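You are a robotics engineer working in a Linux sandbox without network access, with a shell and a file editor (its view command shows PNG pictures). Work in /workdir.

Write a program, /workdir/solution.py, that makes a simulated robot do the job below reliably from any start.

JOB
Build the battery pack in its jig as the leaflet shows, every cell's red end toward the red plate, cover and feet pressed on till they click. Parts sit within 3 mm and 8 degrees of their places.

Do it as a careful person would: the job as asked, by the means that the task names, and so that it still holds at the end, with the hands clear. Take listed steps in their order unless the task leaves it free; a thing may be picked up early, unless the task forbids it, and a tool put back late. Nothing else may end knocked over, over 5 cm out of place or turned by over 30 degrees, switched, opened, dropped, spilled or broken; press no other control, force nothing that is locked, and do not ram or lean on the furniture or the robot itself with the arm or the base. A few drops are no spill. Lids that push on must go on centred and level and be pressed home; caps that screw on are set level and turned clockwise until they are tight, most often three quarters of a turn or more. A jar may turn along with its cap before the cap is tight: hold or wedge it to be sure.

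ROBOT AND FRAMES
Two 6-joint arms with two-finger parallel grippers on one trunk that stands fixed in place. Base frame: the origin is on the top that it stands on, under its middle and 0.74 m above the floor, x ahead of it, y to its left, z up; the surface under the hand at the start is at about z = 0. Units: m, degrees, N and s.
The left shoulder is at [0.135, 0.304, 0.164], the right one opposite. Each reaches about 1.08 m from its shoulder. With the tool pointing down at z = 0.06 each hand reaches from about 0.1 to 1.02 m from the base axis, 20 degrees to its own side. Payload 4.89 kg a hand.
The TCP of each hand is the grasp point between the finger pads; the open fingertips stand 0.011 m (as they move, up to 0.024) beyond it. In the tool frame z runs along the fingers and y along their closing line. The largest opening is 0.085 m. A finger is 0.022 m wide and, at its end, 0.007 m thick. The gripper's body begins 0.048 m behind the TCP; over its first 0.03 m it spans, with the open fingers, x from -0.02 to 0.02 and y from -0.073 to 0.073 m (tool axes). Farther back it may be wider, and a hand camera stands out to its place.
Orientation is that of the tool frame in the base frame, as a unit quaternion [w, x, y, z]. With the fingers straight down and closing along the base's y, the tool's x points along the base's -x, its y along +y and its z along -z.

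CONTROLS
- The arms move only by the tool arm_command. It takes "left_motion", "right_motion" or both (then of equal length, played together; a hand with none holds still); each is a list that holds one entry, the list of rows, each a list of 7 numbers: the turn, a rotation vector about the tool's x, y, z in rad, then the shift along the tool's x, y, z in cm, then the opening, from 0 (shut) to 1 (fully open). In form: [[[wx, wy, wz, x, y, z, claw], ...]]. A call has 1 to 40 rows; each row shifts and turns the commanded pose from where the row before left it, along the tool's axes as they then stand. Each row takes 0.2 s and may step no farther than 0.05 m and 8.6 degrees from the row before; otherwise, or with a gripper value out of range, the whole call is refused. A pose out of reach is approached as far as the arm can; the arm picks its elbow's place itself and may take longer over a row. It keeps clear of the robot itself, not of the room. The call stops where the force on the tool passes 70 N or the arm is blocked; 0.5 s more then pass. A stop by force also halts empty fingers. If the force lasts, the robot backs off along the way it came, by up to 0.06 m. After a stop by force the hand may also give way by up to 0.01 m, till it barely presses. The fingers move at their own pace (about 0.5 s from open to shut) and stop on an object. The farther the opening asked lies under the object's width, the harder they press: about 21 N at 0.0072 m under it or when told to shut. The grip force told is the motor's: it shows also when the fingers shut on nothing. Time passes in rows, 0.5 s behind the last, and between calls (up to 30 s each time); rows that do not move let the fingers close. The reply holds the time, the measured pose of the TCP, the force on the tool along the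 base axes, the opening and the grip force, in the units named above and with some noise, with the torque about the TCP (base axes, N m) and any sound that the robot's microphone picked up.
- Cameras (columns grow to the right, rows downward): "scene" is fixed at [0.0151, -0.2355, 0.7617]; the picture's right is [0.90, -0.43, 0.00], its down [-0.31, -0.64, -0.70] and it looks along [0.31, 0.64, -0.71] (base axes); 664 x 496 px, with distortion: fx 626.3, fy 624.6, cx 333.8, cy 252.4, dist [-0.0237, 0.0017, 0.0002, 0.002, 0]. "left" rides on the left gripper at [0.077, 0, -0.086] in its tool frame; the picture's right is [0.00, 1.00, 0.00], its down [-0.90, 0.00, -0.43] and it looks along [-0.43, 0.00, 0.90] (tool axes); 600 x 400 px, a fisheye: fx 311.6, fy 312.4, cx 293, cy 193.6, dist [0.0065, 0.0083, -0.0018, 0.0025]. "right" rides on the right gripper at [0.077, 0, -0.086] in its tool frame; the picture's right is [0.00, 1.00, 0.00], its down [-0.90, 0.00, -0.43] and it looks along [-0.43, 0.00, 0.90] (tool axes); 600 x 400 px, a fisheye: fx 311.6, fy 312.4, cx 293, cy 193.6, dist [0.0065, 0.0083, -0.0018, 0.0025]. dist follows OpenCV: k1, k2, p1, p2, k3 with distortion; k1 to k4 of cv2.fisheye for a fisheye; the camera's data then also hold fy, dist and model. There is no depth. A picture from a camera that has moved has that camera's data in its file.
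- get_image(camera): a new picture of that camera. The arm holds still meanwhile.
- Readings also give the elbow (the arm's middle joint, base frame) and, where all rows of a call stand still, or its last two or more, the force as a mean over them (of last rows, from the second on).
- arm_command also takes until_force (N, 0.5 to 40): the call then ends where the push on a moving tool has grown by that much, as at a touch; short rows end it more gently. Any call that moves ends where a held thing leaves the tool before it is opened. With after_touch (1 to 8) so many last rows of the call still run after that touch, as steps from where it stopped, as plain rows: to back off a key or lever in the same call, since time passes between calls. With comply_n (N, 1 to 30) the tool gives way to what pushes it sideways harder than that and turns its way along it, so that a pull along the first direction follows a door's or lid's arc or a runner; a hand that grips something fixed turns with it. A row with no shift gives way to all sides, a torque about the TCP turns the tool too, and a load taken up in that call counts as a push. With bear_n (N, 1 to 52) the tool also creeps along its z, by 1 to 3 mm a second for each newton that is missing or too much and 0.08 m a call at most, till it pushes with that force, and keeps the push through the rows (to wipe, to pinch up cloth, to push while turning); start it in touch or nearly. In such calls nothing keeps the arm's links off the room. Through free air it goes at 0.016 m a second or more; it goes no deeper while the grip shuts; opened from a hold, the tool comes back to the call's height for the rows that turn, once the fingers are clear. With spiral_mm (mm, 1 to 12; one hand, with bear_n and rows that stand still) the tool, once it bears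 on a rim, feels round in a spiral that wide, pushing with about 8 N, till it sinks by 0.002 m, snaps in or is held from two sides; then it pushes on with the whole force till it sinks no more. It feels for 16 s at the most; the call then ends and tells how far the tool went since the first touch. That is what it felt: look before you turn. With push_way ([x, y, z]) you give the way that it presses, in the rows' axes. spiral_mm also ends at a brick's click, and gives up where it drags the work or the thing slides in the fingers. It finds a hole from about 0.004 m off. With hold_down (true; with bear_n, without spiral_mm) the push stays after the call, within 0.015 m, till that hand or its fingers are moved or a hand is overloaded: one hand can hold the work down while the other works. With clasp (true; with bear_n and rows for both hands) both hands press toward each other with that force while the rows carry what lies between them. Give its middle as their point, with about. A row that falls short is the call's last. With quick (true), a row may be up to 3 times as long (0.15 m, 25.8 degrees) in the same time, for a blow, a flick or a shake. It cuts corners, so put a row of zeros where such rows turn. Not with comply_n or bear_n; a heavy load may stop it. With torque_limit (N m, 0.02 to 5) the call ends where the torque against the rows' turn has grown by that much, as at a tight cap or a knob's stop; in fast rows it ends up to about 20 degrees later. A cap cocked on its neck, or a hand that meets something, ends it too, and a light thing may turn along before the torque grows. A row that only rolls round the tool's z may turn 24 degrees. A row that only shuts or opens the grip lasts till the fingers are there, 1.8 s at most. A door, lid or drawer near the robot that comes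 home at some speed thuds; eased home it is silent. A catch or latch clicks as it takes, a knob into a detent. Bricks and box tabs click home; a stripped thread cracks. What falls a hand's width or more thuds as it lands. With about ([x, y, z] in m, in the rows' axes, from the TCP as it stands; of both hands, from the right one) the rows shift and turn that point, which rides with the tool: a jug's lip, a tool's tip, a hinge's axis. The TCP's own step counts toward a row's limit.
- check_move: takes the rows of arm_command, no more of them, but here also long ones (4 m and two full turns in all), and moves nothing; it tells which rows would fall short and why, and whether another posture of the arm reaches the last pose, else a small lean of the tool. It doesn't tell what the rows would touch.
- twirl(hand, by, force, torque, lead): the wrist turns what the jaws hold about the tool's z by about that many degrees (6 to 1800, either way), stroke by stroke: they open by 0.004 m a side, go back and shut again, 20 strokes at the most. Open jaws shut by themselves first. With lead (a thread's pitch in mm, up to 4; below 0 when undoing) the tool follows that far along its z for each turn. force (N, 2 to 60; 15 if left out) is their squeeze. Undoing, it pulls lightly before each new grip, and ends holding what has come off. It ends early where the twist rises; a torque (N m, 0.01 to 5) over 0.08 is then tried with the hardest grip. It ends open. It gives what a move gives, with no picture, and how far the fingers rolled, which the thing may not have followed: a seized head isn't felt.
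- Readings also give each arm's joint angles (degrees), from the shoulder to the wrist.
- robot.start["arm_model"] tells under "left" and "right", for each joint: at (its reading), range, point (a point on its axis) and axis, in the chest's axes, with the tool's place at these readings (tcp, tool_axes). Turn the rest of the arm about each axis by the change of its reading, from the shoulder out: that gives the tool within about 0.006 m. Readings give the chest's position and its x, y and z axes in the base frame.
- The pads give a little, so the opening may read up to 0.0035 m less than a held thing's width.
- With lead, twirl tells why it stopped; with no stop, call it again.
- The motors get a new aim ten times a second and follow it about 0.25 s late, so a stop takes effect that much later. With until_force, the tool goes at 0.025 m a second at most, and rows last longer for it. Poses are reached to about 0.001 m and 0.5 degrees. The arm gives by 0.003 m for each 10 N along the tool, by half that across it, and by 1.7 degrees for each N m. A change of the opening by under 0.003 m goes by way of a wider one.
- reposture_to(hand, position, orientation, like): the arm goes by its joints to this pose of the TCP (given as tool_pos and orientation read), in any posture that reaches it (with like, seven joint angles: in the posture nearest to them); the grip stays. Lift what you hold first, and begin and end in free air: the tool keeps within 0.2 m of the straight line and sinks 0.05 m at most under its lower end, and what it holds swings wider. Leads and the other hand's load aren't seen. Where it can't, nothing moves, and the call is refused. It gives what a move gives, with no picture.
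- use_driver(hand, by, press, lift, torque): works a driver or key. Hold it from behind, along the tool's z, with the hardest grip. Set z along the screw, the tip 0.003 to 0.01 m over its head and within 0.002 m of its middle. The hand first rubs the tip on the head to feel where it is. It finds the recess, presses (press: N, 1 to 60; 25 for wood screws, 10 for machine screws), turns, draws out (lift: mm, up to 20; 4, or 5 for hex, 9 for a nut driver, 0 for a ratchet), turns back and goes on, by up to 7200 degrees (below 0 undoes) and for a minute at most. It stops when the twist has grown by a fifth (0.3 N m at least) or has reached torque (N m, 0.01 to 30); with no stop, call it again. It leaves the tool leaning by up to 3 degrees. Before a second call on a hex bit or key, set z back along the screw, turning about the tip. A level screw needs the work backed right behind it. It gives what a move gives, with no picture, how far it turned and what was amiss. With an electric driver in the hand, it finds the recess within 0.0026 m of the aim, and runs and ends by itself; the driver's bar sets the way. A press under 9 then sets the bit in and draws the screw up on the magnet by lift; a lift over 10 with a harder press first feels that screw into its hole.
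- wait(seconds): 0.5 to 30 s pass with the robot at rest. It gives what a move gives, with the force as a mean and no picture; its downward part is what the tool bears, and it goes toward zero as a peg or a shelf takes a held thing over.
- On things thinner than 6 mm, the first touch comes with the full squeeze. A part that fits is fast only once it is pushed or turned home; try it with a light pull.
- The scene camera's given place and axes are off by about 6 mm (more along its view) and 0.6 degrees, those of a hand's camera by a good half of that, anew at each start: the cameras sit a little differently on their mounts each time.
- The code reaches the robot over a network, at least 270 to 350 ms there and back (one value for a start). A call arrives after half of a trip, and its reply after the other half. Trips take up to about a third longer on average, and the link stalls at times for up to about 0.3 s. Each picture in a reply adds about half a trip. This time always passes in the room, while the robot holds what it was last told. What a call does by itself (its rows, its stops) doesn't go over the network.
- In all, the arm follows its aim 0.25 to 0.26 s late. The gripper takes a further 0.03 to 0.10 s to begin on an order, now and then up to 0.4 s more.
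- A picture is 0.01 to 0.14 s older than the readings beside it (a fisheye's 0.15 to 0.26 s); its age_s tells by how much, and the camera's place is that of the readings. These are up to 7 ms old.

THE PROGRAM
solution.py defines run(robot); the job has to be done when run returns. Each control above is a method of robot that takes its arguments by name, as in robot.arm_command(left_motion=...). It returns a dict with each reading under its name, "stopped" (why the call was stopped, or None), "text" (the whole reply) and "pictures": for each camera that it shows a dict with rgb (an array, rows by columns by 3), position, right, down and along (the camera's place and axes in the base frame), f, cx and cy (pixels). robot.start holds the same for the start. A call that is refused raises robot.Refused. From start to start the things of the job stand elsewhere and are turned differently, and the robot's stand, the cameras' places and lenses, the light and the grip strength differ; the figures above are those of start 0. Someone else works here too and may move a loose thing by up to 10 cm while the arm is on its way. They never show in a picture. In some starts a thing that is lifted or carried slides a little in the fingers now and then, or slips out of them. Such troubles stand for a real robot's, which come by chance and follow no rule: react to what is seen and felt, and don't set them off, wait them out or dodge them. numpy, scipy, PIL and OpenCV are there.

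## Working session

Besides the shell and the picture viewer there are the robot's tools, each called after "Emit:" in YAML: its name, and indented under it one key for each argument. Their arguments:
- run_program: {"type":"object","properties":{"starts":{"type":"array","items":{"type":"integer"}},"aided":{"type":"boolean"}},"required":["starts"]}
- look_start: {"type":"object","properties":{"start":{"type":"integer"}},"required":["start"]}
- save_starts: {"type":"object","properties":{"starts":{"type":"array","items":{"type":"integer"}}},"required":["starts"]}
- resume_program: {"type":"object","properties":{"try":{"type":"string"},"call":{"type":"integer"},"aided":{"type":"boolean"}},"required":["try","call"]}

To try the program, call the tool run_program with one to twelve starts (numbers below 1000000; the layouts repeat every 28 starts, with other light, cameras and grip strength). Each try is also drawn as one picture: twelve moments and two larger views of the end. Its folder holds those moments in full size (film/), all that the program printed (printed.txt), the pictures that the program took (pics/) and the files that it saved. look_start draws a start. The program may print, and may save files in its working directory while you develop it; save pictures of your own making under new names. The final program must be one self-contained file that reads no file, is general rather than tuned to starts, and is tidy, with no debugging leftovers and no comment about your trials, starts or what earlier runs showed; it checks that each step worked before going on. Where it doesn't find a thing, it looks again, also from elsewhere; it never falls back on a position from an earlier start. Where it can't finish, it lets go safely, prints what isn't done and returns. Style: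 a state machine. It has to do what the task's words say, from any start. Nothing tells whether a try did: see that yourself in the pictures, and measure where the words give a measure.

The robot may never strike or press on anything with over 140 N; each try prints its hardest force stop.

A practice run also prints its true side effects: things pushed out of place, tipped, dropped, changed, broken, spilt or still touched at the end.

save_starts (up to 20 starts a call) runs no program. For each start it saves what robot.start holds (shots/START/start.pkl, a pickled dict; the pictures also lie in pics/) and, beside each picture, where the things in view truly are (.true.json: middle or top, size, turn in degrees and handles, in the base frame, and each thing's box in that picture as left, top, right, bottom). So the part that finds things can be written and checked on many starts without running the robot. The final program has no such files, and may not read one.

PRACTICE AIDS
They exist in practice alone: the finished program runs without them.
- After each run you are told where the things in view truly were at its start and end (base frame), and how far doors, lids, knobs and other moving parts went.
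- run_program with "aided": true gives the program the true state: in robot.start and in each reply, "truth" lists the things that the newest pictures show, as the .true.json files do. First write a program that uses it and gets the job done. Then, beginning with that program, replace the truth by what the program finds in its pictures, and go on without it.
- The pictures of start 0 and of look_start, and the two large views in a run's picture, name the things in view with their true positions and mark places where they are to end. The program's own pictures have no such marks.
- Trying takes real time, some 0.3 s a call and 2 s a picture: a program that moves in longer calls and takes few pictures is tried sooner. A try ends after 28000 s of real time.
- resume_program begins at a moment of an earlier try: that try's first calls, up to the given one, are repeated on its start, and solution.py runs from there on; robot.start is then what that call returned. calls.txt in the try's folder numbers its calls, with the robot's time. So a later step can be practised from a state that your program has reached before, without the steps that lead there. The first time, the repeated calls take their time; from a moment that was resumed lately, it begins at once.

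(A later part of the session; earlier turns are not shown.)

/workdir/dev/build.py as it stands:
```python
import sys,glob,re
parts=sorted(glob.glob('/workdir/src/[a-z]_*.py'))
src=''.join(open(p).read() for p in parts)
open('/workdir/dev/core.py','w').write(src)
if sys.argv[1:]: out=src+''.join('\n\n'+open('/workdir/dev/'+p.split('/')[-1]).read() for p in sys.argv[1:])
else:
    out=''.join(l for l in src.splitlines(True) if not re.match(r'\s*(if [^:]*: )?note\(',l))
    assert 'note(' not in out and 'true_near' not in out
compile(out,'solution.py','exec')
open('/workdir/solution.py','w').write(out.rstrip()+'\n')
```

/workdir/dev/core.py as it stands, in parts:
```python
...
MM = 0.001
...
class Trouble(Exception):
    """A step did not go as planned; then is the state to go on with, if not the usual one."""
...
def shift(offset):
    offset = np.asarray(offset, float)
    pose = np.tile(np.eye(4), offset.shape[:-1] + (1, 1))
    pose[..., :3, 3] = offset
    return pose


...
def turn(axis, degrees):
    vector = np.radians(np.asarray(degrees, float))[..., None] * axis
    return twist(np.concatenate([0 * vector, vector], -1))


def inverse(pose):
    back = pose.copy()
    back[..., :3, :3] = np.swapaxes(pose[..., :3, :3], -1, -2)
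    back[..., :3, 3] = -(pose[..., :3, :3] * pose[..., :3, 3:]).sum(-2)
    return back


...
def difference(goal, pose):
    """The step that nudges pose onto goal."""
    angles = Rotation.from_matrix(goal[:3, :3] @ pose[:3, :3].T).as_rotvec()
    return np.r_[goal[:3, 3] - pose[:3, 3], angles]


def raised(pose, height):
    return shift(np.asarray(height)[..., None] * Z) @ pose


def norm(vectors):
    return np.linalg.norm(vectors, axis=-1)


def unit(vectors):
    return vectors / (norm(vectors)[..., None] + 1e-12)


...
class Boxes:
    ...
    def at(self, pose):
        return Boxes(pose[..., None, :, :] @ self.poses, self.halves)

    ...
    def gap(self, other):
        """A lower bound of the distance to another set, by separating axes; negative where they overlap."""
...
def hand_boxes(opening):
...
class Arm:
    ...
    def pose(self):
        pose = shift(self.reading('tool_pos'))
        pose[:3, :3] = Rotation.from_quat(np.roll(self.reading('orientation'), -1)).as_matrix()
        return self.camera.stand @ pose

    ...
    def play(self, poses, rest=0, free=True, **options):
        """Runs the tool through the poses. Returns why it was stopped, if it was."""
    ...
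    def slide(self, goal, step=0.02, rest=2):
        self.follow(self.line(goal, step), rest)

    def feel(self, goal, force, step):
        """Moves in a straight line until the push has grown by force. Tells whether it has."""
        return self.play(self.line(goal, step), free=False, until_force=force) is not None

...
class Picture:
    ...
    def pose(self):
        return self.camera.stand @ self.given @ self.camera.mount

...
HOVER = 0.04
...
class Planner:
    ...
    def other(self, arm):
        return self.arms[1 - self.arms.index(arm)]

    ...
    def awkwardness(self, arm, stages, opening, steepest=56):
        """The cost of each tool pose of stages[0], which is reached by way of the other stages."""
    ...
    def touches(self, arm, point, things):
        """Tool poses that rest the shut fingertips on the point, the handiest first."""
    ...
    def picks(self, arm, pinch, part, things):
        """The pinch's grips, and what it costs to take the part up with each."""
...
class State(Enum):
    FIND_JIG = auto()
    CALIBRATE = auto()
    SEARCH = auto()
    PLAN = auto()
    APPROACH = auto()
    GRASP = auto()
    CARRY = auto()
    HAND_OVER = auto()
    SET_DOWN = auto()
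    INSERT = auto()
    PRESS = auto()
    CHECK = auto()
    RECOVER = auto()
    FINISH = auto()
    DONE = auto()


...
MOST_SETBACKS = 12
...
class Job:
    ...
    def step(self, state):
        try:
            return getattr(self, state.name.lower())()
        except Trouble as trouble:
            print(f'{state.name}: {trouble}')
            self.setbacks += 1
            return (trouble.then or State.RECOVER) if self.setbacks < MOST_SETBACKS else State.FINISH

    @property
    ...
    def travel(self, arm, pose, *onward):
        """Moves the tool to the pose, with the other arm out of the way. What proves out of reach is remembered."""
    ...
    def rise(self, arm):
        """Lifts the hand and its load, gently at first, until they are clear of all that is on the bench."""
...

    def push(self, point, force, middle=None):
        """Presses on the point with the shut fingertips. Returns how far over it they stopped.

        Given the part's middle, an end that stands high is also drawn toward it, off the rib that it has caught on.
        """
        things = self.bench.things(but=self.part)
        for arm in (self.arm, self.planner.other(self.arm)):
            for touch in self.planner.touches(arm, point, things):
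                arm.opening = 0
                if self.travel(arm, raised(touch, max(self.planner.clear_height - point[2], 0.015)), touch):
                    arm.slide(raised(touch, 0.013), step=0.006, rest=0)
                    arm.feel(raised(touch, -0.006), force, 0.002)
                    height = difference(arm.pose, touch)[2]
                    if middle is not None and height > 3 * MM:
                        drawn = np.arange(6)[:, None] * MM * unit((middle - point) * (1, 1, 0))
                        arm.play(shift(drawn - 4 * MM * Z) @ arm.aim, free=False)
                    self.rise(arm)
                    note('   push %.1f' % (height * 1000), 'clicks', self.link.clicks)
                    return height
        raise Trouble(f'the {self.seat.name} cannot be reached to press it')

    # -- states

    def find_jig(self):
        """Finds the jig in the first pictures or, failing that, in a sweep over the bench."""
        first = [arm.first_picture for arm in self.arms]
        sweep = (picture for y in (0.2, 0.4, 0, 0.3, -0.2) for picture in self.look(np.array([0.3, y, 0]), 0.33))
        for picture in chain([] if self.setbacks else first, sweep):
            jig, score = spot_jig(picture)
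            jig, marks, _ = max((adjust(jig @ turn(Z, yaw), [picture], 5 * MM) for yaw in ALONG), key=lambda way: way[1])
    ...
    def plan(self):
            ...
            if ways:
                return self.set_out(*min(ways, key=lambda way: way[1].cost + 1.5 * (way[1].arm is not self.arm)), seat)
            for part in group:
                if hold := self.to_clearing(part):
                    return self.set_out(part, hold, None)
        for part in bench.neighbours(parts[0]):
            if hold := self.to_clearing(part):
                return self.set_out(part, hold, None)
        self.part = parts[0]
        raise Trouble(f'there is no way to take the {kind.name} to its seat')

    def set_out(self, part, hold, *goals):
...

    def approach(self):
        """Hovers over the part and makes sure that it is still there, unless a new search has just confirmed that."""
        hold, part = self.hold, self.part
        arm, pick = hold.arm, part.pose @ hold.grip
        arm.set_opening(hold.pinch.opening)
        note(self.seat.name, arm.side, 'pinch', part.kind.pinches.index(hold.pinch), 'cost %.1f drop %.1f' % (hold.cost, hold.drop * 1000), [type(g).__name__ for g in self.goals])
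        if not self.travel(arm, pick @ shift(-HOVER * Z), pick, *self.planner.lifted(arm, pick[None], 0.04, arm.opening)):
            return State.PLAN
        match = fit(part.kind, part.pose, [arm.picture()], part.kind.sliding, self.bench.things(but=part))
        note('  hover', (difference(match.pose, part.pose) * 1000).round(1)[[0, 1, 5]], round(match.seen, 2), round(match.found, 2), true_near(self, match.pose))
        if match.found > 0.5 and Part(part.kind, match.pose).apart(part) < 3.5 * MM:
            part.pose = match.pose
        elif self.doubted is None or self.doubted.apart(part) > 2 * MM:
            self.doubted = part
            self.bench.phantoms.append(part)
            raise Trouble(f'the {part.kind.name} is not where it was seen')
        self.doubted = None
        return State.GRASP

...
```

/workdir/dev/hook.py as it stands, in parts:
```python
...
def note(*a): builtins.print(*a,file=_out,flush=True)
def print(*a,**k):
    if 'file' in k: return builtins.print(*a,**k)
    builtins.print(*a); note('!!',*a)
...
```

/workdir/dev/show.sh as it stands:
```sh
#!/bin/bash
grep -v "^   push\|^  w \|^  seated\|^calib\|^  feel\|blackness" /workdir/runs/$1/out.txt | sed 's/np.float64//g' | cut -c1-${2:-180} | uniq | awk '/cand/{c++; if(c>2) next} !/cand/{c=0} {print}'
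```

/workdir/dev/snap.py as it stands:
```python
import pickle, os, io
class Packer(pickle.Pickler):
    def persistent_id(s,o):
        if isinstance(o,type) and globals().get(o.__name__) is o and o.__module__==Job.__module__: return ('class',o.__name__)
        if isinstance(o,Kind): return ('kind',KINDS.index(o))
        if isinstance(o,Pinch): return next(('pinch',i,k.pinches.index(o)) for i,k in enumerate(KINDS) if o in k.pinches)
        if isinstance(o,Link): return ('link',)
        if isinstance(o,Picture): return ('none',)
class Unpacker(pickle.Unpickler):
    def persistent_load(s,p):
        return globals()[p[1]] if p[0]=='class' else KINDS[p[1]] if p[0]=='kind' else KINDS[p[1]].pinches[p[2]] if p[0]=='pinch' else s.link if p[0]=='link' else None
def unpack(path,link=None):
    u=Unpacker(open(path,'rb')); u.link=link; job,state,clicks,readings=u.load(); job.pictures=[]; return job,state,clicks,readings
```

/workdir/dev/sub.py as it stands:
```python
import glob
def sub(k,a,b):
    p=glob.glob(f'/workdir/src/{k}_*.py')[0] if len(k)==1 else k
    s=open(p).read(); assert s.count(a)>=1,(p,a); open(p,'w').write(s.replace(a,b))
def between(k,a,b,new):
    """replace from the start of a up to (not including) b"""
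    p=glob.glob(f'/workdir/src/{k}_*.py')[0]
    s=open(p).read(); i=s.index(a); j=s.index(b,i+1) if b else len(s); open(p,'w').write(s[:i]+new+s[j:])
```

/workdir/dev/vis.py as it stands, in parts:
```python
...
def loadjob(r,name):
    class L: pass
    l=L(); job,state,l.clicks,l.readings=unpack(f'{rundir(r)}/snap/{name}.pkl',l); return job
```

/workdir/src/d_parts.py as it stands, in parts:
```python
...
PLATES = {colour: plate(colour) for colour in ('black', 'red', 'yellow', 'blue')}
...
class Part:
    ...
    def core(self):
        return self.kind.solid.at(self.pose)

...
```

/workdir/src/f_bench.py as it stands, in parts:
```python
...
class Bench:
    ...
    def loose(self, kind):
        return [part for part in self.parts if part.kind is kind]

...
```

```bash
cd /workdir/dev; sed -n 183,222p ../runs/033_start7/log.txt | cut -c1-230
```

```text
== 154 APPROACH yellow plate cpu 39
155 arm_command {'right_motion': 3} t 301.8 pos [0.3978, 0.4323, 0.114] F [-0.5, 0.4, 0.7] w 0.0472 0.0 None []
156 check_move {'right_motion': 17} every row is in reach
157 arm_command {'right_motion': 17} t 306.4 pos [0.3689, 0.4452, 0.0715] F [-0.2, 0.4, -1.0] w 0.0472 0.1 None []
158 get_image {'camera': 'right'} 
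== 158 GRASP yellow plate cpu 39
159 arm_command {'right_motion': 4} t 308.6 pos [0.3727, 0.4451, 0.0482] F [0.5, 0.1, -0.9] w 0.0472 0.0 None []
160 arm_command {'right_motion': 4, 'until_force': 6} t 310.3 pos [0.3757, 0.4454, 0.0308] F [0.2, -1.1, 1.0] w 0.0479 0.6 None []
161 arm_command {'right_motion': 4, 'until_force': 2} t 312.2 pos [0.3757, 0.4454, 0.0303] F [-1.4, -1.0, 0.5] w 0.0473 0.2 stopped in row 4 (right hand): the force on the tool changed by as much as was asked; the commanded pose n
162 arm_command {'right_motion': 3} t 314.4 pos [0.3766, 0.4451, 0.0307] F [0.4, -0.4, -0.6] w 0.0439 35.5 None []
== 162 RECOVER yellow plate cpu 39
163 arm_command {'right_motion': 3} t 316.0 pos [0.3766, 0.4451, 0.0307] F [0.4, 0.3, 0.1] w 0.0473 0.0 None []
164 arm_command {'right_motion': 7} t 318.3 pos [0.3748, 0.4441, 0.0679] F [0.6, 0.1, -0.6] w 0.0473 0.1 None []
== 164 SEARCH yellow plate cpu 39
165 check_move {'right_motion': 5} every row is in reach
166 arm_command {'right_motion': 7} t 320.9 pos [0.3573, 0.4063, 0.108] F [0.2, 0.1, 0.4] w 0.0849 0.0 None []
167 get_image {'camera': 'right'} 
168 check_move {'right_motion': 11} every row is in reach
169 arm_command {'right_motion': 13} t 325.2 pos [0.3655, 0.4278, 0.1157] F [-0.5, -0.3, 0.3] w 0.0849 0.0 None []
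170 get_image {'camera': 'right'} 
171 check_move {'right_motion': 25} every row is in reach
172 arm_command {'right_motion': 27} t 332.4 pos [0.4061, 0.4183, 0.1103] F [-0.4, -0.7, -1.0] w 0.0849 0.0 None []
173 get_image {'camera': 'right'} 
== 173 PLAN yellow plate cpu 46
== 173 APPROACH yellow plate cpu 48
174 arm_command {'right_motion': 3} t 342.9 pos [0.4061, 0.4183, 0.1103] F [0.2, 1.6, 0.4] w 0.0473 0.0 None []
175 check_move {'right_motion': 9} every row is in reach
176 arm_command {'right_motion': 9} t 345.9 pos [0.3705, 0.4452, 0.0688] F [0.4, -0.5, 0.4] w 0.0473 0.0 None []
177 get_image {'camera': 'right'} 
== 177 GRASP yellow plate cpu 48
178 arm_command {'right_motion': 4} t 348.1 pos [0.3739, 0.4458, 0.0453] F [-0.1, -0.1, -0.2] w 0.0473 0.0 None []
179 arm_command {'right_motion': 3, 'until_force': 6} t 349.6 pos [0.3756, 0.4458, 0.0316] F [0.4, 0.0, 0.1] w 0.0473 0.2 None []
180 arm_command {'right_motion': 4, 'until_force': 2} t 351.2 pos [0.3769, 0.4456, 0.03] F [0.1, -0.3, 0.2] w 0.0473 0.0 None []
181 arm_command {'right_motion': 3} t 352.8 pos [0.3769, 0.4456, 0.0303] F [-0.6, 0.5, 0.0] w 0.0437 35.8 None []
== 181 RECOVER yellow plate cpu 48
182 arm_command {'right_motion': 3} t 354.3 pos [0.3769, 0.4456, 0.0302] F [-0.4, 0.6, 1.4] w 0.0475 0.1 None []
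183 arm_command {'right_motion': 7} t 356.5 pos [0.3755, 0.4463, 0.0682] F [0.8, 1.2, -0.2] w 0.0475 0.1 None []
== 183 SEARCH yellow plate cpu 48
184 check_move {'right_motion': 7} every row is in reach
185 arm_command {'right_motion': 9} t 359.6 pos [0.4084, 0.4184, 0.1112] F [0.3, -0.3, -0.2] w 0.0853 0.1 None []
```

```bash
cd /workdir/dev; cat > q1.py <<'E'
from vis import *
core.note=lambda *a:None
r='33_20'
job=loadjob(r,'185_PLAN'); b=job.bench; pl=job.planner
part=b.loose(PLATES['blue'])[0]; print((inverse(b.jig)@part.pose).round(3))
things=b.things(but=part)
for i,pinch in enumerate(part.kind.pinches):
    grips,costs=pinch.grips(part.kind.half); tools=part.pose@grips
    for arm in job.arms:
        aw=pl.awkwardness(arm,[tools,tools@shift(-HOVER*Z)],pinch.opening); ok=np.isfinite(aw)
        if ok.any():
            g=hand_boxes(pinch.opening).at(tools[ok]).gap(things); print(i,arm.side,ok.sum(),np.sort(g*1000)[::-1][:4].round(1))
E
python3 q1.py
```

```text
[[-0.353  0.244  0.903  0.004]
 [-0.094  0.951 -0.294  0.059]
 [-0.931 -0.189 -0.313  0.018]
 [ 0.     0.     0.     1.   ]]
2 left 1 [-9.4]
3 left 12 [-4.1 -4.1 -6.4 -6.4]
4 left 66 [-4.2 -4.2 -4.2 -4.2]
4 right 24 [-4.9 -5.6 -6.1 -6.1]
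5 left 66 [-2.5 -2.5 -2.5 -2.5]
5 right 28 [-2.7 -2.7 -3.2 -3.7]
6 left 36 [-3.2 -3.2 -3.3 -4.5]
```

```bash
cd /workdir/dev; cat > e.py <<'E'
from sub import *
between('g',"    def push(self, point, force, middle=None):","    # -- states",'''    def touch(self, point, force):
        """Sets the shut fingertips on the point with the force. Returns how far over it they stopped."""
        things = self.bench.things(but=self.part)
        for arm in (self.arm, self.planner.other(self.arm)):
            for tool in self.planner.touches(arm, point, things):
                arm.opening = 0
                if self.travel(arm, raised(tool, max(self.planner.clear_height - point[2], 0.015)), tool):
                    arm.slide(raised(tool, 0.013), step=0.006, rest=0)
                    arm.feel(raised(tool, -0.006), force, 0.002)
                    return difference(arm.pose, tool)[2]
        raise Trouble(f'the {self.part.kind.name} cannot be reached with the fingertips')

    def draw(self, way, depth):
        """Draws the fingertips along the way, bearing down by depth on what they touch."""
        steps = np.linspace(0, way, int(norm(way) / MM) + 1)
        self.arm.play(shift(steps - depth * Z) @ self.arm.aim, free=False)

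    def push(self, point, force, middle=None):
        """Presses on the point. Given the part's middle, draws an end that stands high off the rib it has caught on."""
        height = self.touch(point, force)
        if middle is not None and height > 3 * MM:
            self.draw(5 * MM * unit((middle - point) * (1, 1, 0)), 4 * MM)
        self.rise(self.arm)
        note('   push %.1f' % (height * 1000), 'clicks', self.link.clicks)
        return height

''')
sub('g',"""        self.part = parts[0]
        raise Trouble(f'there is no way to take the {kind.name} to its seat')
""","""        self.part = parts[0]
        raise Trouble(f'no grip takes the {kind.name} to its seat', then=State.DISLODGE)
""")
sub('g',"    APPROACH = auto()\n","    DISLODGE = auto()\n    APPROACH = auto()\n")
sub('g',"    def approach(self):",'''    def dislodge(self):
        """Draws the part, by its top, to where a grip might fit it; it is then looked for anew."""
        part, things = self.part, self.bench.things(but=self.part)
        axes = part.pose[:3, :3]
        up = axes[:, abs(axes[2]).argmax()]

        def promise(way):
            moved = Part(part.kind, shift(way) @ part.pose)
            fits = any(len(self.planner.picks(arm, pinch, moved, things)[0])
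                       for arm, pinch in product(self.arms, part.kind.pinches))
            return min(moved.core.gap(things), 0) + 3 * MM * fits

        ways = unit(np.cross(up, turn(Z, np.arange(0, 360, 45) + 20 * self.setbacks)[:, :3, 0]))
        way = max((*ways * 0.008, *ways * 0.016), key=promise)
        note('  dislodge', (way * 1000).round(), promise(way))
        self.touch(part.pose[:3, 3] + Z * min(part.kind.half / (abs(axes[2]) + 1e-9)), 3)
        self.draw(way, MM)
        self.rise(self.arm)
        return State.RECOVER

    def approach(self):''')
E
python3 e.py; python3 build.py snap.py hook.py; cat > q1.py <<'E'
from vis import *
job=loadjob('33_20','185_PLAN'); b=job.bench; pl=job.planner
job.part=b.loose(PLATES['blue'])[0]
job.touch=lambda p,f:print(p,[len(pl.touches(a,p,b.things(but=job.part))) for a in job.arms]); job.draw=lambda *a:None; job.rise=lambda *a:None
t=time.time(); job.dislodge(); print(time.time()-t)
E
python3 q1.py
```

```text
  dislodge [-14.  -5.   6.] 0.0011281418598730114
[0.24366543 0.47803568 0.02058433] [4, 4]
6.16240119934082
```

```bash
cd /workdir/dev; cat > e.py <<'E'
from sub import *
sub('g',"""        except Trouble as trouble:
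            print(f'{state.name}: {trouble}')
            self.setbacks += 1
            return (trouble.then or State.RECOVER) if self.setbacks < MOST_SETBACKS else State.FINISH
""","""        except Exception as trouble:
            print(f'{state.name}: {trouble}')
            note('' if isinstance(trouble, Trouble) else traceback.format_exc())
            self.setbacks += 1
            return (getattr(trouble, 'then', None) or State.RECOVER) if self.setbacks < MOST_SETBACKS else State.FINISH
""")
sub('g',"""            except Trouble as trouble:
                print(f'FINISH""","""            except Exception as trouble:
                print(f'FINISH""")
E
python3 e.py; python3 build.py snap.py hook.py
```

```text
(no output)
```

Emit:
run_program:
  starts: [57,60,65,68,69,74,77,81]

```text
start 57: the program ran to its end; ended at 850 s after 489 calls; force stops 0; side effects: none; picture: runs/034_start57/film.png
truly, at the start (base frame, m): black contact plate middle [0.337, 0.416, 0.013], turned -17.0 degrees; blue contact plate middle [0.261, 0.439, 0.013], turned -17.0 degrees; yellow contact plate middle [0.375, 0.404, 0.013], turned -17.0 degrees; red contact plate middle [0.299, 0.427, 0.013], turned -17.0 degrees; green protection board middle [0.403, 0.167, 0.016], turned -84.0 degrees; white thermal fuse middle [0.413, 0.392, 0.013], turned -107.0 degrees; teal lithium cell middle [0.334, 0.257, 0.013], turned 6.0 degrees; teal lithium cell middle [0.338, 0.219, 0.013], turned 6.0 degrees; teal lithium cell middle [0.342, 0.18, 0.013], turned -174.0 degrees; teal lithium cell middle [0.346, 0.141, 0.013], turned 6.0 degrees; teal lithium cell middle [0.351, 0.102, 0.013], turned -174.0 degrees; teal lithium cell middle [0.355, 0.063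, 0.013], turned 6.0 degrees; pack cover middle [0.472, 0.22, 0.009], turned -90.0 degrees; pack foot middle [0.385, 0.314, 0.006], turned -93.0 degrees; pack foot middle [0.482, 0.477, 0.006], turned -78.0 degrees; battery leaflet middle [0.62, 0.246, 0.133], turned -88.0 degrees
truly, at the end (base frame, m): black contact plate middle [0.237, 0.33, 0.018], turned 90.0 degrees; blue contact plate middle [0.237, 0.256, 0.018], turned -90.0 degrees; yellow contact plate middle [0.237, 0.184, 0.018], turned 90.0 degrees; red contact plate middle [0.237, 0.111, 0.018], turned -90.0 degrees; green protection board middle [0.261, 0.256, 0.02], turned -90.0 degrees; white thermal fuse middle [0.261, 0.152, 0.018], turned -90.0 degrees; teal lithium cell middle [0.247, 0.148, 0.018], turned -90.0 degrees; teal lithium cell middle [0.226, 0.294, 0.018], turned -90.0 degrees; teal lithium cell middle [0.248, 0.22, 0.018], turned -90.0 degrees; teal lithium cell middle [0.226, 0.22, 0.018], turned -90.0 degrees; teal lithium cell middle [0.247, 0.293, 0.018], turned -90.0 degrees; teal lithium cell middle [0.226, 0.148, 0.018], turned -90.0 degrees; pack cover middle [0.24, 0.22, 0.025], turned -90.0 degrees; pack foot middle [0.232, 0.318, 0.036], turned -99.0 degrees; pack foot middle [0.232, 0.122, 0.036], turned -7.0 degrees; green main board middle [0.445, -0.3, 0.018], turned -90.0 degrees
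GRASP: the left arm was stopped: stopped in row 7 (left hand): the held thing left the tool; the commanded pose is now the measured one
The battery pack is built.

start 60: the program ran to its end; ended at 776 s after 467 calls; force stops 0; side effects: none; picture: runs/034_start60/film.png
truly, at the start (base frame, m): black contact plate middle [0.34, 0.41, 0.013], turned -5.0 degrees; blue contact plate middle [0.26, 0.417, 0.013], turned -5.0 degrees; yellow contact plate middle [0.38, 0.406, 0.013], turned -5.0 degrees; red contact plate middle [0.3, 0.413, 0.013], turned -5.0 degrees; green protection board middle [0.402, 0.215, 0.016], turned -86.0 degrees; white thermal fuse middle [0.419, 0.402, 0.013], turned -95.0 degrees; teal lithium cell middle [0.336, 0.308, 0.013], turned 4.0 degrees; teal lithium cell middle [0.339, 0.269, 0.013], turned 4.0 degrees; teal lithium cell middle [0.342, 0.23, 0.013], turned -176.0 degrees; teal lithium cell middle [0.345, 0.191, 0.013], turned 4.0 degrees; teal lithium cell middle [0.348, 0.152, 0.013], turned -176.0 degrees; teal lithium cell middle [0.35, 0.113, 0.013], turned 4.0 degrees; pack cover middle [0.473, 0.218, 0.009], turned -91.0 degrees; pack foot middle [0.358, 0.52, 0.006], turned -114.0 degrees; pack foot middle [0.489, 0.441, 0.006], turned -79.0 degrees; contact rack middle [0.34, 0.41, 0.005], turned -95.0 degrees
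truly, at the end (base frame, m): black contact plate middle [0.237, 0.33, 0.018], turned 90.0 degrees; blue contact plate middle [0.237, 0.257, 0.018], turned -90.0 degrees; yellow contact plate middle [0.236, 0.184, 0.018], turned 90.0 degrees; red contact plate middle [0.236, 0.111, 0.018], turned -90.0 degrees; green protection board middle [0.261, 0.255, 0.02], turned -90.0 degrees; white thermal fuse middle [0.261, 0.153, 0.018], turned -90.0 degrees; teal lithium cell middle [0.248, 0.221, 0.018], turned -90.0 degrees; teal lithium cell middle [0.248, 0.148, 0.018], turned -90.0 degrees; teal lithium cell middle [0.226, 0.293, 0.018], turned -90.0 degrees; teal lithium cell middle [0.226, 0.221, 0.018], turned -90.0 degrees; teal lithium cell middle [0.248, 0.293, 0.018], turned -90.0 degrees; teal lithium cell middle [0.225, 0.148, 0.018], turned -90.0 degrees; pack cover middle [0.24, 0.22, 0.025], turned -90.0 degrees; pack foot middle [0.232, 0.122, 0.036], turned -42.0 degrees; pack foot middle [0.232, 0.318, 0.036], turned -87.0 degrees; green main board middle [0.445, -0.3, 0.018], turned -90.0 degrees
The battery pack is built.

start 65: the program ran to its end; ended at 1072 s after 586 calls; force stops 0; side effects: none; picture: runs/034_start65/film.png
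truly, at the start (base frame, m): black contact plate middle [0.339, 0.472, 0.013], turned 12.0 degrees; blue contact plate middle [0.261, 0.455, 0.013], turned 12.0 degrees; yellow contact plate middle [0.378, 0.48, 0.013], turned 12.0 degrees; red contact plate middle [0.3, 0.464, 0.013], turned 12.0 degrees; green protection board middle [0.407, 0.233, 0.016], turned -94.0 degrees; white thermal fuse middle [0.417, 0.489, 0.013], turned -78.0 degrees; teal lithium cell middle [0.355, 0.335, 0.013], turned -4.0 degrees; teal lithium cell middle [0.352, 0.296, 0.013], turned -4.0 degrees; teal lithium cell middle [0.349, 0.257, 0.013], turned 176.0 degrees; teal lithium cell middle [0.346, 0.218, 0.013], turned -4.0 degrees; teal lithium cell middle [0.344, 0.179, 0.013], turned 176.0 degrees; teal lithium cell middle [0.341, 0.141, 0.013], turned -4.0 degrees; pack cover middle [0.472, 0.22, 0.009], turned -90.0 degrees; pack foot middle [0.409, 0.388, 0.006], turned -117.0 degrees; pack foot middle [0.482, 0.474, 0.006], turned -105.0 degrees; contact rack middle [0.339, 0.472, 0.005], turned -78.0 degrees
truly, at the end (base frame, m): black contact plate middle [0.237, 0.329, 0.018], turned 90.0 degrees; blue contact plate middle [0.237, 0.256, 0.018], turned 90.0 degrees; yellow contact plate middle [0.236, 0.184, 0.018], turned 90.0 degrees; red contact plate middle [0.236, 0.111, 0.018], turned -89.0 degrees; green protection board middle [0.261, 0.255, 0.02], turned -90.0 degrees; white thermal fuse middle [0.261, 0.152, 0.018], turned -90.0 degrees; teal lithium cell middle [0.248, 0.147, 0.018], turned -90.0 degrees; teal lithium cell middle [0.226, 0.293, 0.018], turned -90.0 degrees; teal lithium cell middle [0.248, 0.22, 0.018], turned -90.0 degrees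; teal lithium cell middle [0.226, 0.22, 0.018], turned -90.0 degrees; teal lithium cell middle [0.247, 0.292, 0.018], turned -90.0 degrees; teal lithium cell middle [0.226, 0.147, 0.018], turned -90.0 degrees; pack cover middle [0.24, 0.22, 0.025], turned -90.0 degrees; pack foot middle [0.232, 0.318, 0.036], turned -98.0 degrees; pack foot middle [0.232, 0.122, 0.036], turned -151.0 degrees; green main board middle [0.445, -0.3, 0.018], turned -90.0 degrees
CARRY: the right arm was stopped: stopped in row 7 (right hand): the held thing left the tool; the commanded pose is now the measured one
APPROACH: the fuse is not where it was seen
GRASP: the right arm was stopped: stopped in row 7 (right hand): the held thing left the tool; the commanded pose is now the measured one
The battery pack is built.

start 68: the program ran to its end; ended at 894 s after 466 calls; force stops 0; side effects: none; picture: runs/034_start68/film.png
truly, at the start (base frame, m): black contact plate middle [0.276, 0.658, 0.013], turned -16.0 degrees; blue contact plate middle [0.199, 0.679, 0.013], turned -16.0 degrees; yellow contact plate middle [0.314, 0.647, 0.013], turned -16.0 degrees; red contact plate middle [0.237, 0.668, 0.013], turned -16.0 degrees; green protection board middle [0.4, 0.396, 0.016], turned -82.0 degrees; white thermal fuse middle [0.353, 0.636, 0.013], turned -106.0 degrees; teal lithium cell middle [0.329, 0.485, 0.013], turned 8.0 degrees; teal lithium cell middle [0.334, 0.446, 0.013], turned 8.0 degrees; teal lithium cell middle [0.339, 0.408, 0.013], turned -172.0 degrees; teal lithium cell middle [0.345, 0.369, 0.013], turned 8.0 degrees; teal lithium cell middle [0.35, 0.33, 0.013], turned -172.0 degrees; teal lithium cell middle [0.355, 0.292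, 0.013], turned 8.0 degrees; pack cover middle [0.472, 0.42, 0.009], turned -90.0 degrees; pack foot middle [0.437, 0.625, 0.006], turned -56.0 degrees; pack foot middle [0.489, 0.674, 0.006], turned -113.0 degrees; blower fan middle [0.378, 0.102, 0.005], turned -86.0 degrees
truly, at the end (base frame, m): green protection board middle [0.262, 0.454, 0.02], turned -90.0 degrees; pack cover middle [0.24, 0.42, 0.025], turned -90.0 degrees; pack foot middle [0.232, 0.518, 0.036], turned -23.0 degrees; pack foot middle [0.232, 0.322, 0.036], turned -3.0 degrees; grey netbook speaker middle [0.458, -0.305, 0.005], turned -95.0 degrees; purple usb board middle [0.336, -0.406, 0.015], turned -90.0 degrees; grey netbook speaker middle [0.458, -0.385, 0.005], turned -85.0 degrees; card rest middle [0.282, -0.348, 0.006], turned -90.0 degrees; green main board middle [0.445, -0.1, 0.018], turned -90.0 degrees; board rest middle [0.445, -0.1, 0.006], turned -90.0 degrees; blue netbook chassis middle [0.288, -0.1, 0.014], turned -90.0 degrees; netbook leaflet middle [0.614, -0.08, 0.133], turned -90.0 degrees
CARRY: the left arm was stopped: stopped in row 7 (left hand): the held thing left the tool; the commanded pose is now the measured one
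The battery pack is built.

start 69: the program ran to its end; ended at 737 s after 429 calls; force stops 0; side effects: none; picture: runs/034_start69/film.png
truly, at the start (base frame, m): black contact plate middle [0.347, 0.433, 0.013], turned -11.0 degrees; blue contact plate middle [0.268, 0.449, 0.013], turned -11.0 degrees; yellow contact plate middle [0.386, 0.426, 0.013], turned -11.0 degrees; red contact plate middle [0.307, 0.441, 0.013], turned -11.0 degrees; green protection board middle [0.407, 0.208, 0.016], turned -90.0 degrees; white thermal fuse middle [0.425, 0.418, 0.013], turned -101.0 degrees; teal lithium cell middle [0.349, 0.305, 0.013], turned 0.0 degrees; teal lithium cell middle [0.348, 0.266, 0.013], turned 0.0 degrees; teal lithium cell middle [0.348, 0.227, 0.013], turned 180.0 degrees; teal lithium cell middle [0.348, 0.188, 0.013], turned 0.0 degrees; teal lithium cell middle [0.348, 0.149, 0.013], turned 180.0 degrees; teal lithium cell middle [0.347, 0.11, 0.013], turned 0.0 degrees; pack cover middle [0.467, 0.238, 0.009], turned -89.0 degrees; pack foot middle [0.356, 0.52, 0.006], turned -85.0 degrees; pack foot middle [0.455, 0.514, 0.006], turned -67.0 degrees; blower fan middle [0.378, -0.012, 0.005], turned -94.0 degrees
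truly, at the end (base frame, m): black contact plate middle [0.237, 0.33, 0.018], turned 90.0 degrees; blue contact plate middle [0.237, 0.257, 0.018], turned -90.0 degrees; yellow contact plate middle [0.237, 0.184, 0.018], turned 90.0 degrees; red contact plate middle [0.237, 0.111, 0.018], turned -90.0 degrees; green protection board middle [0.262, 0.256, 0.02], turned -90.0 degrees; white thermal fuse middle [0.262, 0.152, 0.018], turned -90.0 degrees; teal lithium cell middle [0.247, 0.148, 0.018], turned -90.0 degrees; teal lithium cell middle [0.226, 0.293, 0.018], turned -90.0 degrees; teal lithium cell middle [0.248, 0.22, 0.018], turned -90.0 degrees; teal lithium cell middle [0.226, 0.22, 0.018], turned -90.0 degrees; teal lithium cell middle [0.247, 0.293, 0.018], turned -90.0 degrees; teal lithium cell middle [0.226, 0.147, 0.018], turned -90.0 degrees; pack cover middle [0.24, 0.22, 0.025], turned -90.0 degrees; pack foot middle [0.232, 0.318, 0.036], turned -53.0 degrees; pack foot middle [0.233, 0.122, 0.036], turned -3.0 degrees; green main board middle [0.445, -0.3, 0.018], turned -90.0 degrees
The battery pack is built.

start 74: the program ran to its end; ended at 874 s after 509 calls; force stops 0; side effects: none; picture: runs/034_start74/film.png
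truly, at the start (base frame, m): black contact plate middle [0.31, 0.453, 0.013], turned -15.0 degrees; blue contact plate middle [0.232, 0.473, 0.013], turned -15.0 degrees; yellow contact plate middle [0.348, 0.442, 0.013], turned -15.0 degrees; red contact plate middle [0.271, 0.463, 0.013], turned -15.0 degrees; green protection board middle [0.4, 0.182, 0.016], turned -88.0 degrees; white thermal fuse middle [0.387, 0.432, 0.013], turned -105.0 degrees; teal lithium cell middle [0.338, 0.278, 0.013], turned 2.0 degrees; teal lithium cell middle [0.339, 0.239, 0.013], turned 2.0 degrees; teal lithium cell middle [0.341, 0.2, 0.013], turned -178.0 degrees; teal lithium cell middle [0.342, 0.161, 0.013], turned 2.0 degrees; teal lithium cell middle [0.344, 0.122, 0.013], turned -178.0 degrees; teal lithium cell middle [0.345, 0.083, 0.013], turned 2.0 degrees; pack cover middle [0.471, 0.206, 0.009], turned -88.0 degrees; pack foot middle [0.379, 0.326, 0.006], turned -95.0 degrees; pack foot middle [0.497, 0.354, 0.006], turned -94.0 degrees; contact rack middle [0.31, 0.453, 0.005], turned -105.0 degrees
truly, at the end (base frame, m): black contact plate middle [0.237, 0.33, 0.018], turned 90.0 degrees; blue contact plate middle [0.237, 0.256, 0.018], turned -90.0 degrees; yellow contact plate middle [0.236, 0.184, 0.018], turned 90.0 degrees; red contact plate middle [0.236, 0.111, 0.018], turned -90.0 degrees; green protection board middle [0.261, 0.255, 0.02], turned -90.0 degrees; white thermal fuse middle [0.261, 0.152, 0.018], turned -90.0 degrees; teal lithium cell middle [0.248, 0.22, 0.018], turned -90.0 degrees; teal lithium cell middle [0.248, 0.147, 0.018], turned -90.0 degrees; teal lithium cell middle [0.226, 0.293, 0.018], turned -90.0 degrees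; teal lithium cell middle [0.226, 0.221, 0.018], turned -90.0 degrees; teal lithium cell middle [0.248, 0.293, 0.018], turned -90.0 degrees; teal lithium cell middle [0.226, 0.148, 0.018], turned -90.0 degrees; pack cover middle [0.24, 0.22, 0.025], turned -90.0 degrees; pack foot middle [0.232, 0.318, 0.036], turned -104.0 degrees; pack foot middle [0.232, 0.122, 0.036], turned -22.0 degrees; green main board middle [0.445, -0.3, 0.018], turned -90.0 degrees
The battery pack is built.

start 77: the program ran to its end; ended at 855 s after 501 calls; force stops 0; side effects: none; picture: runs/034_start77/film.png
truly, at the start (base frame, m): black contact plate middle [0.302, 0.445, 0.013], turned 25.0 degrees; blue contact plate middle [0.229, 0.412, 0.013], turned 25.0 degrees; yellow contact plate middle [0.338, 0.462, 0.013], turned 25.0 degrees; red contact plate middle [0.266, 0.428, 0.013], turned 25.0 degrees; green protection board middle [0.396, 0.212, 0.016], turned -83.0 degrees; white thermal fuse middle [0.375, 0.479, 0.013], turned -65.0 degrees; teal lithium cell middle [0.325, 0.301, 0.013], turned 7.0 degrees; teal lithium cell middle [0.33, 0.263, 0.013], turned 7.0 degrees; teal lithium cell middle [0.335, 0.224, 0.013], turned -173.0 degrees; teal lithium cell middle [0.34, 0.185, 0.013], turned 7.0 degrees; teal lithium cell middle [0.345, 0.147, 0.013], turned -173.0 degrees; teal lithium cell middle [0.35, 0.108, 0.013], turned 7.0 degrees; pack cover middle [0.472, 0.22, 0.009], turned -90.0 degrees; pack foot middle [0.469, 0.4, 0.006], turned -107.0 degrees; pack foot middle [0.45, 0.476, 0.006], turned -85.0 degrees; contact rack middle [0.302, 0.445, 0.005], turned -65.0 degrees
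truly, at the end (base frame, m): black contact plate middle [0.237, 0.33, 0.018], turned 90.0 degrees; blue contact plate middle [0.237, 0.257, 0.018], turned 90.0 degrees; red contact plate middle [0.237, 0.111, 0.018], turned -90.0 degrees; green protection board middle [0.262, 0.255, 0.02], turned -90.0 degrees; teal lithium cell middle [0.248, 0.147, 0.018], turned -90.0 degrees; teal lithium cell middle [0.227, 0.294, 0.018], turned -90.0 degrees; teal lithium cell middle [0.248, 0.22, 0.018], turned -90.0 degrees; teal lithium cell middle [0.227, 0.221, 0.018], turned -90.0 degrees; teal lithium cell middle [0.247, 0.293, 0.018], turned -90.0 degrees; teal lithium cell middle [0.226, 0.147, 0.018], turned -90.0 degrees; pack cover middle [0.24, 0.22, 0.025], turned -90.0 degrees; pack foot middle [0.232, 0.318, 0.036], turned -74.0 degrees; pack foot middle [0.232, 0.122, 0.036], turned -64.0 degrees; green main board middle [0.445, -0.3, 0.018], turned -90.0 degrees; netbook leaflet middle [0.614, -0.28, 0.133], turned -90.0 degrees; board rest middle [0.445, -0.3, 0.006], turned -90.0 degrees
APPROACH: the foot is not where it was seen
The battery pack is built.

start 81: the program ran to its end; ended at 908 s after 526 calls; force stops 0; side effects: none; picture: runs/034_start81/film.png
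truly, at the start (base frame, m): black contact plate middle [0.333, 0.464, 0.013], turned -11.0 degrees; blue contact plate middle [0.255, 0.479, 0.013], turned -11.0 degrees; yellow contact plate middle [0.372, 0.456, 0.013], turned -11.0 degrees; red contact plate middle [0.294, 0.472, 0.013], turned -11.0 degrees; green protection board middle [0.411, 0.184, 0.016], turned -88.0 degrees; white thermal fuse middle [0.411, 0.448, 0.013], turned -101.0 degrees; teal lithium cell middle [0.349, 0.28, 0.013], turned 2.0 degrees; teal lithium cell middle [0.35, 0.241, 0.013], turned 2.0 degrees; teal lithium cell middle [0.351, 0.202, 0.013], turned -178.0 degrees; teal lithium cell middle [0.352, 0.163, 0.013], turned 2.0 degrees; teal lithium cell middle [0.353, 0.124, 0.013], turned -178.0 degrees; teal lithium cell middle [0.355, 0.085, 0.013], turned 2.0 degrees; pack cover middle [0.469, 0.225, 0.009], turned -90.0 degrees; pack foot middle [0.372, 0.335, 0.006], turned -127.0 degrees; pack foot middle [0.499, 0.493, 0.006], turned -97.0 degrees; battery leaflet middle [0.622, 0.233, 0.133], turned -92.0 degrees
truly, at the end (base frame, m): black contact plate middle [0.237, 0.329, 0.018], turned 90.0 degrees; blue contact plate middle [0.237, 0.256, 0.018], turned -90.0 degrees; yellow contact plate middle [0.236, 0.183, 0.018], turned -90.0 degrees; red contact plate middle [0.236, 0.111, 0.018], turned -90.0 degrees; green protection board middle [0.261, 0.255, 0.02], turned -90.0 degrees; teal lithium cell middle [0.248, 0.148, 0.018], turned -90.0 degrees; teal lithium cell middle [0.225, 0.293, 0.018], turned -90.0 degrees; teal lithium cell middle [0.247, 0.22, 0.018], turned -90.0 degrees; teal lithium cell middle [0.226, 0.22, 0.018], turned -90.0 degrees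; teal lithium cell middle [0.247, 0.293, 0.018], turned -90.0 degrees; teal lithium cell middle [0.226, 0.147, 0.018], turned -90.0 degrees; pack cover middle [0.24, 0.22, 0.025], turned -90.0 degrees; pack foot middle [0.232, 0.318, 0.036], turned -136.0 degrees; pack foot middle [0.232, 0.122, 0.036], turned -24.0 degrees; green main board middle [0.445, -0.3, 0.018], turned -90.0 degrees; netbook leaflet middle [0.614, -0.28, 0.133], turned -90.0 degrees
PRESS: the blue plate is not in its seat
The battery pack is built.
```

```bash
cd /workdir/dev; for s in 81 57 65 68 77; do echo "=== $s"; grep -v "^calib" ../runs/034_start$s/out.txt | sed 's/np.float64//g' | cut -c1-190 | grep -B7 -A14 '^!! [A-Z]*:' ; done
```

```text
=== 81
   push -0.4 clicks 0
  seated [-0.5 -0.3  0.3 86.4 -8.1  5.8] 0.85 0.87
blue plate left pinch 1 cost 13.1 drop 4.0 ['Seat']
  hover [ 0.2  0.3 -5.8] 1.0 0.87 []
  w 0.0393 in hand [-1.6 -0.  -0.9  0.2 98.1 -0.5] 0.58 0.91 0.86 jig 5 [ 0.1 -0.5] []
  feel 4.0 [-0.  -0.6  5.4] clicks 0
   push -5.7 clicks 0
!! PRESS: the blue plate is not in its seat

   cand blue plate [(0.9, [237, 254, 20], 1.0, 1), (0.9, [237, 254, 20], 1.0, 1), (0.9, [237, 254, 19], 1.0, 1)]
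searched 3 []
   push -0.4 clicks 0
  seated [ 0.2 -1.7  0.8 31.3 -3.7 -5.7] 0.63 0.96
board left pinch 0 cost 3.1 drop 5.5 ['Seat']
  hover [0.  0.8 8.3] 1.0 0.8 []
  w 0.004 in hand [ 1.6 -0.2  0.2  0.5 -8.7 -3.2] 0.18 0.95 0.92 jig 5 [ 0.2 -0.1] []
  feel 5.5 [0.6 0.4 9.9] clicks 0
  feel 5.5 [-0.5  0.4  9.8] clicks 0
  feel 5.5 [1.  0.4 9.7] clicks 0
  feel 5.5 [-0.7 -1.2 11.2] clicks 0
  feel 5.5 [-0.4  1.1  5.1] clicks 0
   push -0.4 clicks 0
=== 57
searched 6 []
black plate left pinch 0 cost 3.6 drop 5.0 ['Seat']
  hover [0.3 0.  7.6] 1.0 0.9 []
!! GRASP: the left arm was stopped: stopped in row 7 (left hand): the held thing left the tool; the commanded pose is now the measured one

   cand black plate [(0.82, [337, 414, 14], 1.0, 1), (0.82, [337, 414, 14], 1.0, 1), (0.81, [337, 414, 14], 1.0, 1)]
searched 3 []
black plate left pinch 0 cost 3.1 drop 5.0 ['Seat']
  hover [  0.3  -1.  -11.8] 1.0 0.76 []
  w 0.0049 in hand [  0.2  -0.4  -0.2  -1.  -14.1  -5.8] 0.29 0.58 0.55 jig 8 [ 0.1 -0. ] []
  feel 5.0 [ 0.8 -0.   4. ] clicks 0
   push -0.3 clicks 0
  blackness 0.9899178
red plate left pinch 0 cost 5.4 drop 4.5 ['Seat']
  hover [0.1 0.5 3.5] 1.0 0.8 []
  w 0.0055 in hand [  2.6   0.2  -0.5   0.7 -12.8   2.2] 0.47 0.7 0.65 jig 7 [-0.1 -0.1] []
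  feel 4.5 [ 0.4 -0.4  5.6] clicks 0
   push -0.3 clicks 0
=== 65
  hover [-0.7  0.   3.1] 1.0 0.75 []
  w 0.0039 in hand [  1.1   0.2   0.5  -0.4 -19.2   3.8] 0.17 0.98 0.96 jig 5 [-0.2  0.3] []
  feel 5.5 [0.4 0.3 5.7] clicks 0
   push -0.3 clicks 0
  seated [-0.2  0.5  0.6 17.5  6.1  9.2] 0.75 0.88
fuse right pinch 0 cost 4.0 drop 7.0 ['Seat']
  hover [-1.1  0.   1.4] 1.0 0.99 []
!! CARRY: the right arm was stopped: stopped in row 7 (right hand): the held thing left the tool; the commanded pose is now the measured one

   cand fuse [(0.79, [412, 473, 10], 0.3, 1), (0.47, [280, 479, 6], 0.0, 1), (0.46, [280, 479, 6], -0.0, 1)]
   cand fuse [(0.8, [412, 473, 10], 0.3, 1), (0.77, [260, 288, 23], 1.0, 0), (0.77, [260, 288, 23], 1.0, 0)]
searched 4 []
fuse right pinch 5 cost 3.1 drop 0.5 ['NoneType']
  hover [ -0.4  -0.2 -21.8] 1.0 0.96 []
   cand fuse [(0.9, [412, 92, 2], 0.0, 1), (0.9, [412, 92, 2], 0.0, 1), (0.65, [496, 279, 9], 1.0, 0)]
searched 3 []
fuse left pinch 3 cost 12.3 drop 4.0 ['NoneType']
  hover [-0.  -6.7 -3.3] 1.0 0.6 []
!! APPROACH: the fuse is not where it was seen

   cand cover [(0.4, [481, 250, 7], 1.0, 1), (0.4, [481, 250, 7], 1.0, 1), (0.4, [469, 229, 7], 1.0, 1)]
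   cand fuse [((0.84), [413, 92, 2], 0.0, 1), ((0.83), [413, 92, 2], -0.0, 1), (0.4, [419, 305, 13], 1.0, 1)]
   cand cover [(0.4, [481, 250, 7], 1.0, 1), (0.4, [481, 250, 7], 1.0, 1), (0.4, [469, 229, 7], 1.0, 1)]
   cand cover [(0.93, [480, 249, 8], 1.0, 1), (0.93, [480, 249, 8], 1.0, 1), (0.89, [480, 250, 7], 1.0, 1)]
searched 5 []
fuse left pinch 3 cost 12.3 drop 4.0 ['NoneType']
  hover [-0.4 -6.9 -7.9] 1.0 0.58 []
   cand fuse [((0.96), [156, 196, 9], 1.0, 1), ((0.96), [156, 196, 9], 1.0, 1), ((0.96), [156, 196, 9], 1.0, 1)]
searched 3 []
fuse right pinch 0 cost 1.4 drop 4.5 ['Seat']
  hover [-0.1  0.3 -1.9] 1.0 1.0 []
  w 0.0038 in hand [ 0.  0.  0.  0.  0. -0.] 0 0 0 jig 4 [-0.1  0.6] []
  feel 4.5 [-0.3 -0.5  4.5] clicks 0
--
  hover [-0.7 -0.2  1.2] 1.0 0.95 []
  w 0.0647 in hand [ 0.4  0.1  0.   1.  -0.5 -3. ] 0.76 0.93 0.93 jig 6 [-0.4 -0.2] []
  feel 8.0 [-0.4 -0.   6.7] clicks 0
   push -0.5 clicks 0
  seated [-0.2 -0.1  0.2 -9.1  0.2  4.2] 0.72 0.97
front cell 1 right pinch 0 cost 2.7 drop 8.0 ['Seat']
  hover [-0.5 -0.3  1.8] 1.0 0.95 []
!! GRASP: the right arm was stopped: stopped in row 7 (right hand): the held thing left the tool; the commanded pose is now the measured one

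   cand cell [(0.88, [352, 296, 13], 1.0, 1), (0.85, [352, 296, 13], 1.0, 1), (0.85, [352, 296, 13], 1.0, 1)]
searched 3 []
front cell 1 right pinch 0 cost 2.7 drop 8.0 ['Seat']
  hover [-0.1  0.1  1.5] 1.0 0.95 []
  w 0.0646 in hand [ 0.7  0.3 -0.  -1.9 -2.2  7. ] 0.76 0.93 0.92 jig 4 [-0.2  0.2] []
  feel 8.0 [-0.2 -1.3  7.7] clicks 0
   push -0.3 clicks 0
  seated [ -0.4  -0.   -0.5 -24.1  -0.  -11.4] 0.68 0.92
front cell 2 right pinch 0 cost 2.3 drop 8.0 ['Seat']
  hover [-0.3  0.1  2.6] 1.0 0.95 []
  w 0.0648 in hand [ 1.3  0.4 -0.7 -0.3  0.3  0.1] 0.76 0.85 0.84 jig 2 [0. 0.] []
  feel 8.0 [-0.   0.4  8.3] clicks 0
   push -0.5 clicks 0
=== 68
  hover [-0.6  0.4  8.5] 1.0 0.84 []
  w 0.0395 in hand [-2.8 -0.1 -0.5  0.7 62.7 -1.4] 0.57 0.8 0.8 jig 4 [ 0.1 -0.2] []
  feel 7.5 [-0.3  0.5  8. ] clicks 0
   push -0.4 clicks 0
  seated [ 1.1  1.6  0.3 49.9  4.9 -3.7] 0.85 0.95
board left pinch 0 cost 9.6 drop 8.0 ['Seat']
  hover [-0.1  0.4  5.3] 1.0 0.85 []
!! CARRY: the left arm was stopped: stopped in row 7 (left hand): the held thing left the tool; the commanded pose is now the measured one

   cand board [(0.61, [332, 458, 25], 0.0, 1), (0.41, [279, 503, 26], 0.0, 1), (0.4, [476, 450, 12], 1.0, 0)]
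   cand board [(0.61, [332, 458, 25], 0.0, 1), (0.52, [489, 451, 6], 1.0, 0), (0.44, [487, 520, 8], 1.0, 0)]
   cand board [(0.62, [332, 458, 25], 0.0, 1), (0.44, [279, 503, 26], 0.1, 1), (0.44, [317, 441, 24], -0.1, 0)]
searched 5 []
board left pinch 2 cost 5.4 drop 0.0 ['Hold', 'Seat']
  hover [-0.  -0.1 -0.4] 0.81 0.91 []
  w 0.0039 in hand [  0.    0.4  -0.3   0.7 -13.    8.2] 0.8 0.86 0.85 jig 5 [-0.  -0.3] []
  feel 9.0 [-0.3 -0.1 10.1] clicks 0
   push -0.3 clicks 0
  seated [ 0.7 -0.2  0.1 -6.6 -9.8 -1.6] 0.66 0.91
fuse left pinch 0 cost 5.3 drop 7.5 ['Seat']
  hover [0.6 0.1 5.5] 1.0 1.0 []
  w 0.0038 in hand [ 0.  0.  0.  0. -0.  0.] 0 0 0 jig 6 [ 0.2 -0.1] []
=== 77
foot 1 right pinch 0 cost 0.6 drop 0.0 ['Seat']
  hover [ 0.1 -0.3  0. ] 1.0 0.99 []
  w 0.0128 in hand [-0.2 -0.1 -0.2  0.1 -5.5 -0. ] 0.38 0.56 0.56 jig 0 [0. 0.] []
  feel 0.0 [-0.5 -0.3 -0.8] clicks 2
   push -0.4 clicks 2
foot 2 right pinch 0 cost 2.2 drop 0.0 ['Seat']
  hover [0. 0. 0.] 1.0 0.02 []
!! APPROACH: the foot is not where it was seen

   cand foot [((0.97), [422, 386, 5], 1.0, 1), ((0.94), [422, 386, 6], 1.0, 1), ((0.94), [422, 386, 6], 1.0, 1)]
searched 3 []
foot 2 right pinch 0 cost 0.3 drop 0.0 ['Seat']
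  hover [-0.1  0.1  0.3] 1.0 0.99 []
  w 0.013 in hand [ -0.6   0.2   0.1  -0.1 -10.5  -0. ] 0.4 0.68 0.61 jig 0 [0. 0.] []
  feel 0.0 [-0.2  0.2  0.9] clicks 2
   push -0.2 clicks 3
!! The battery pack is built.
```

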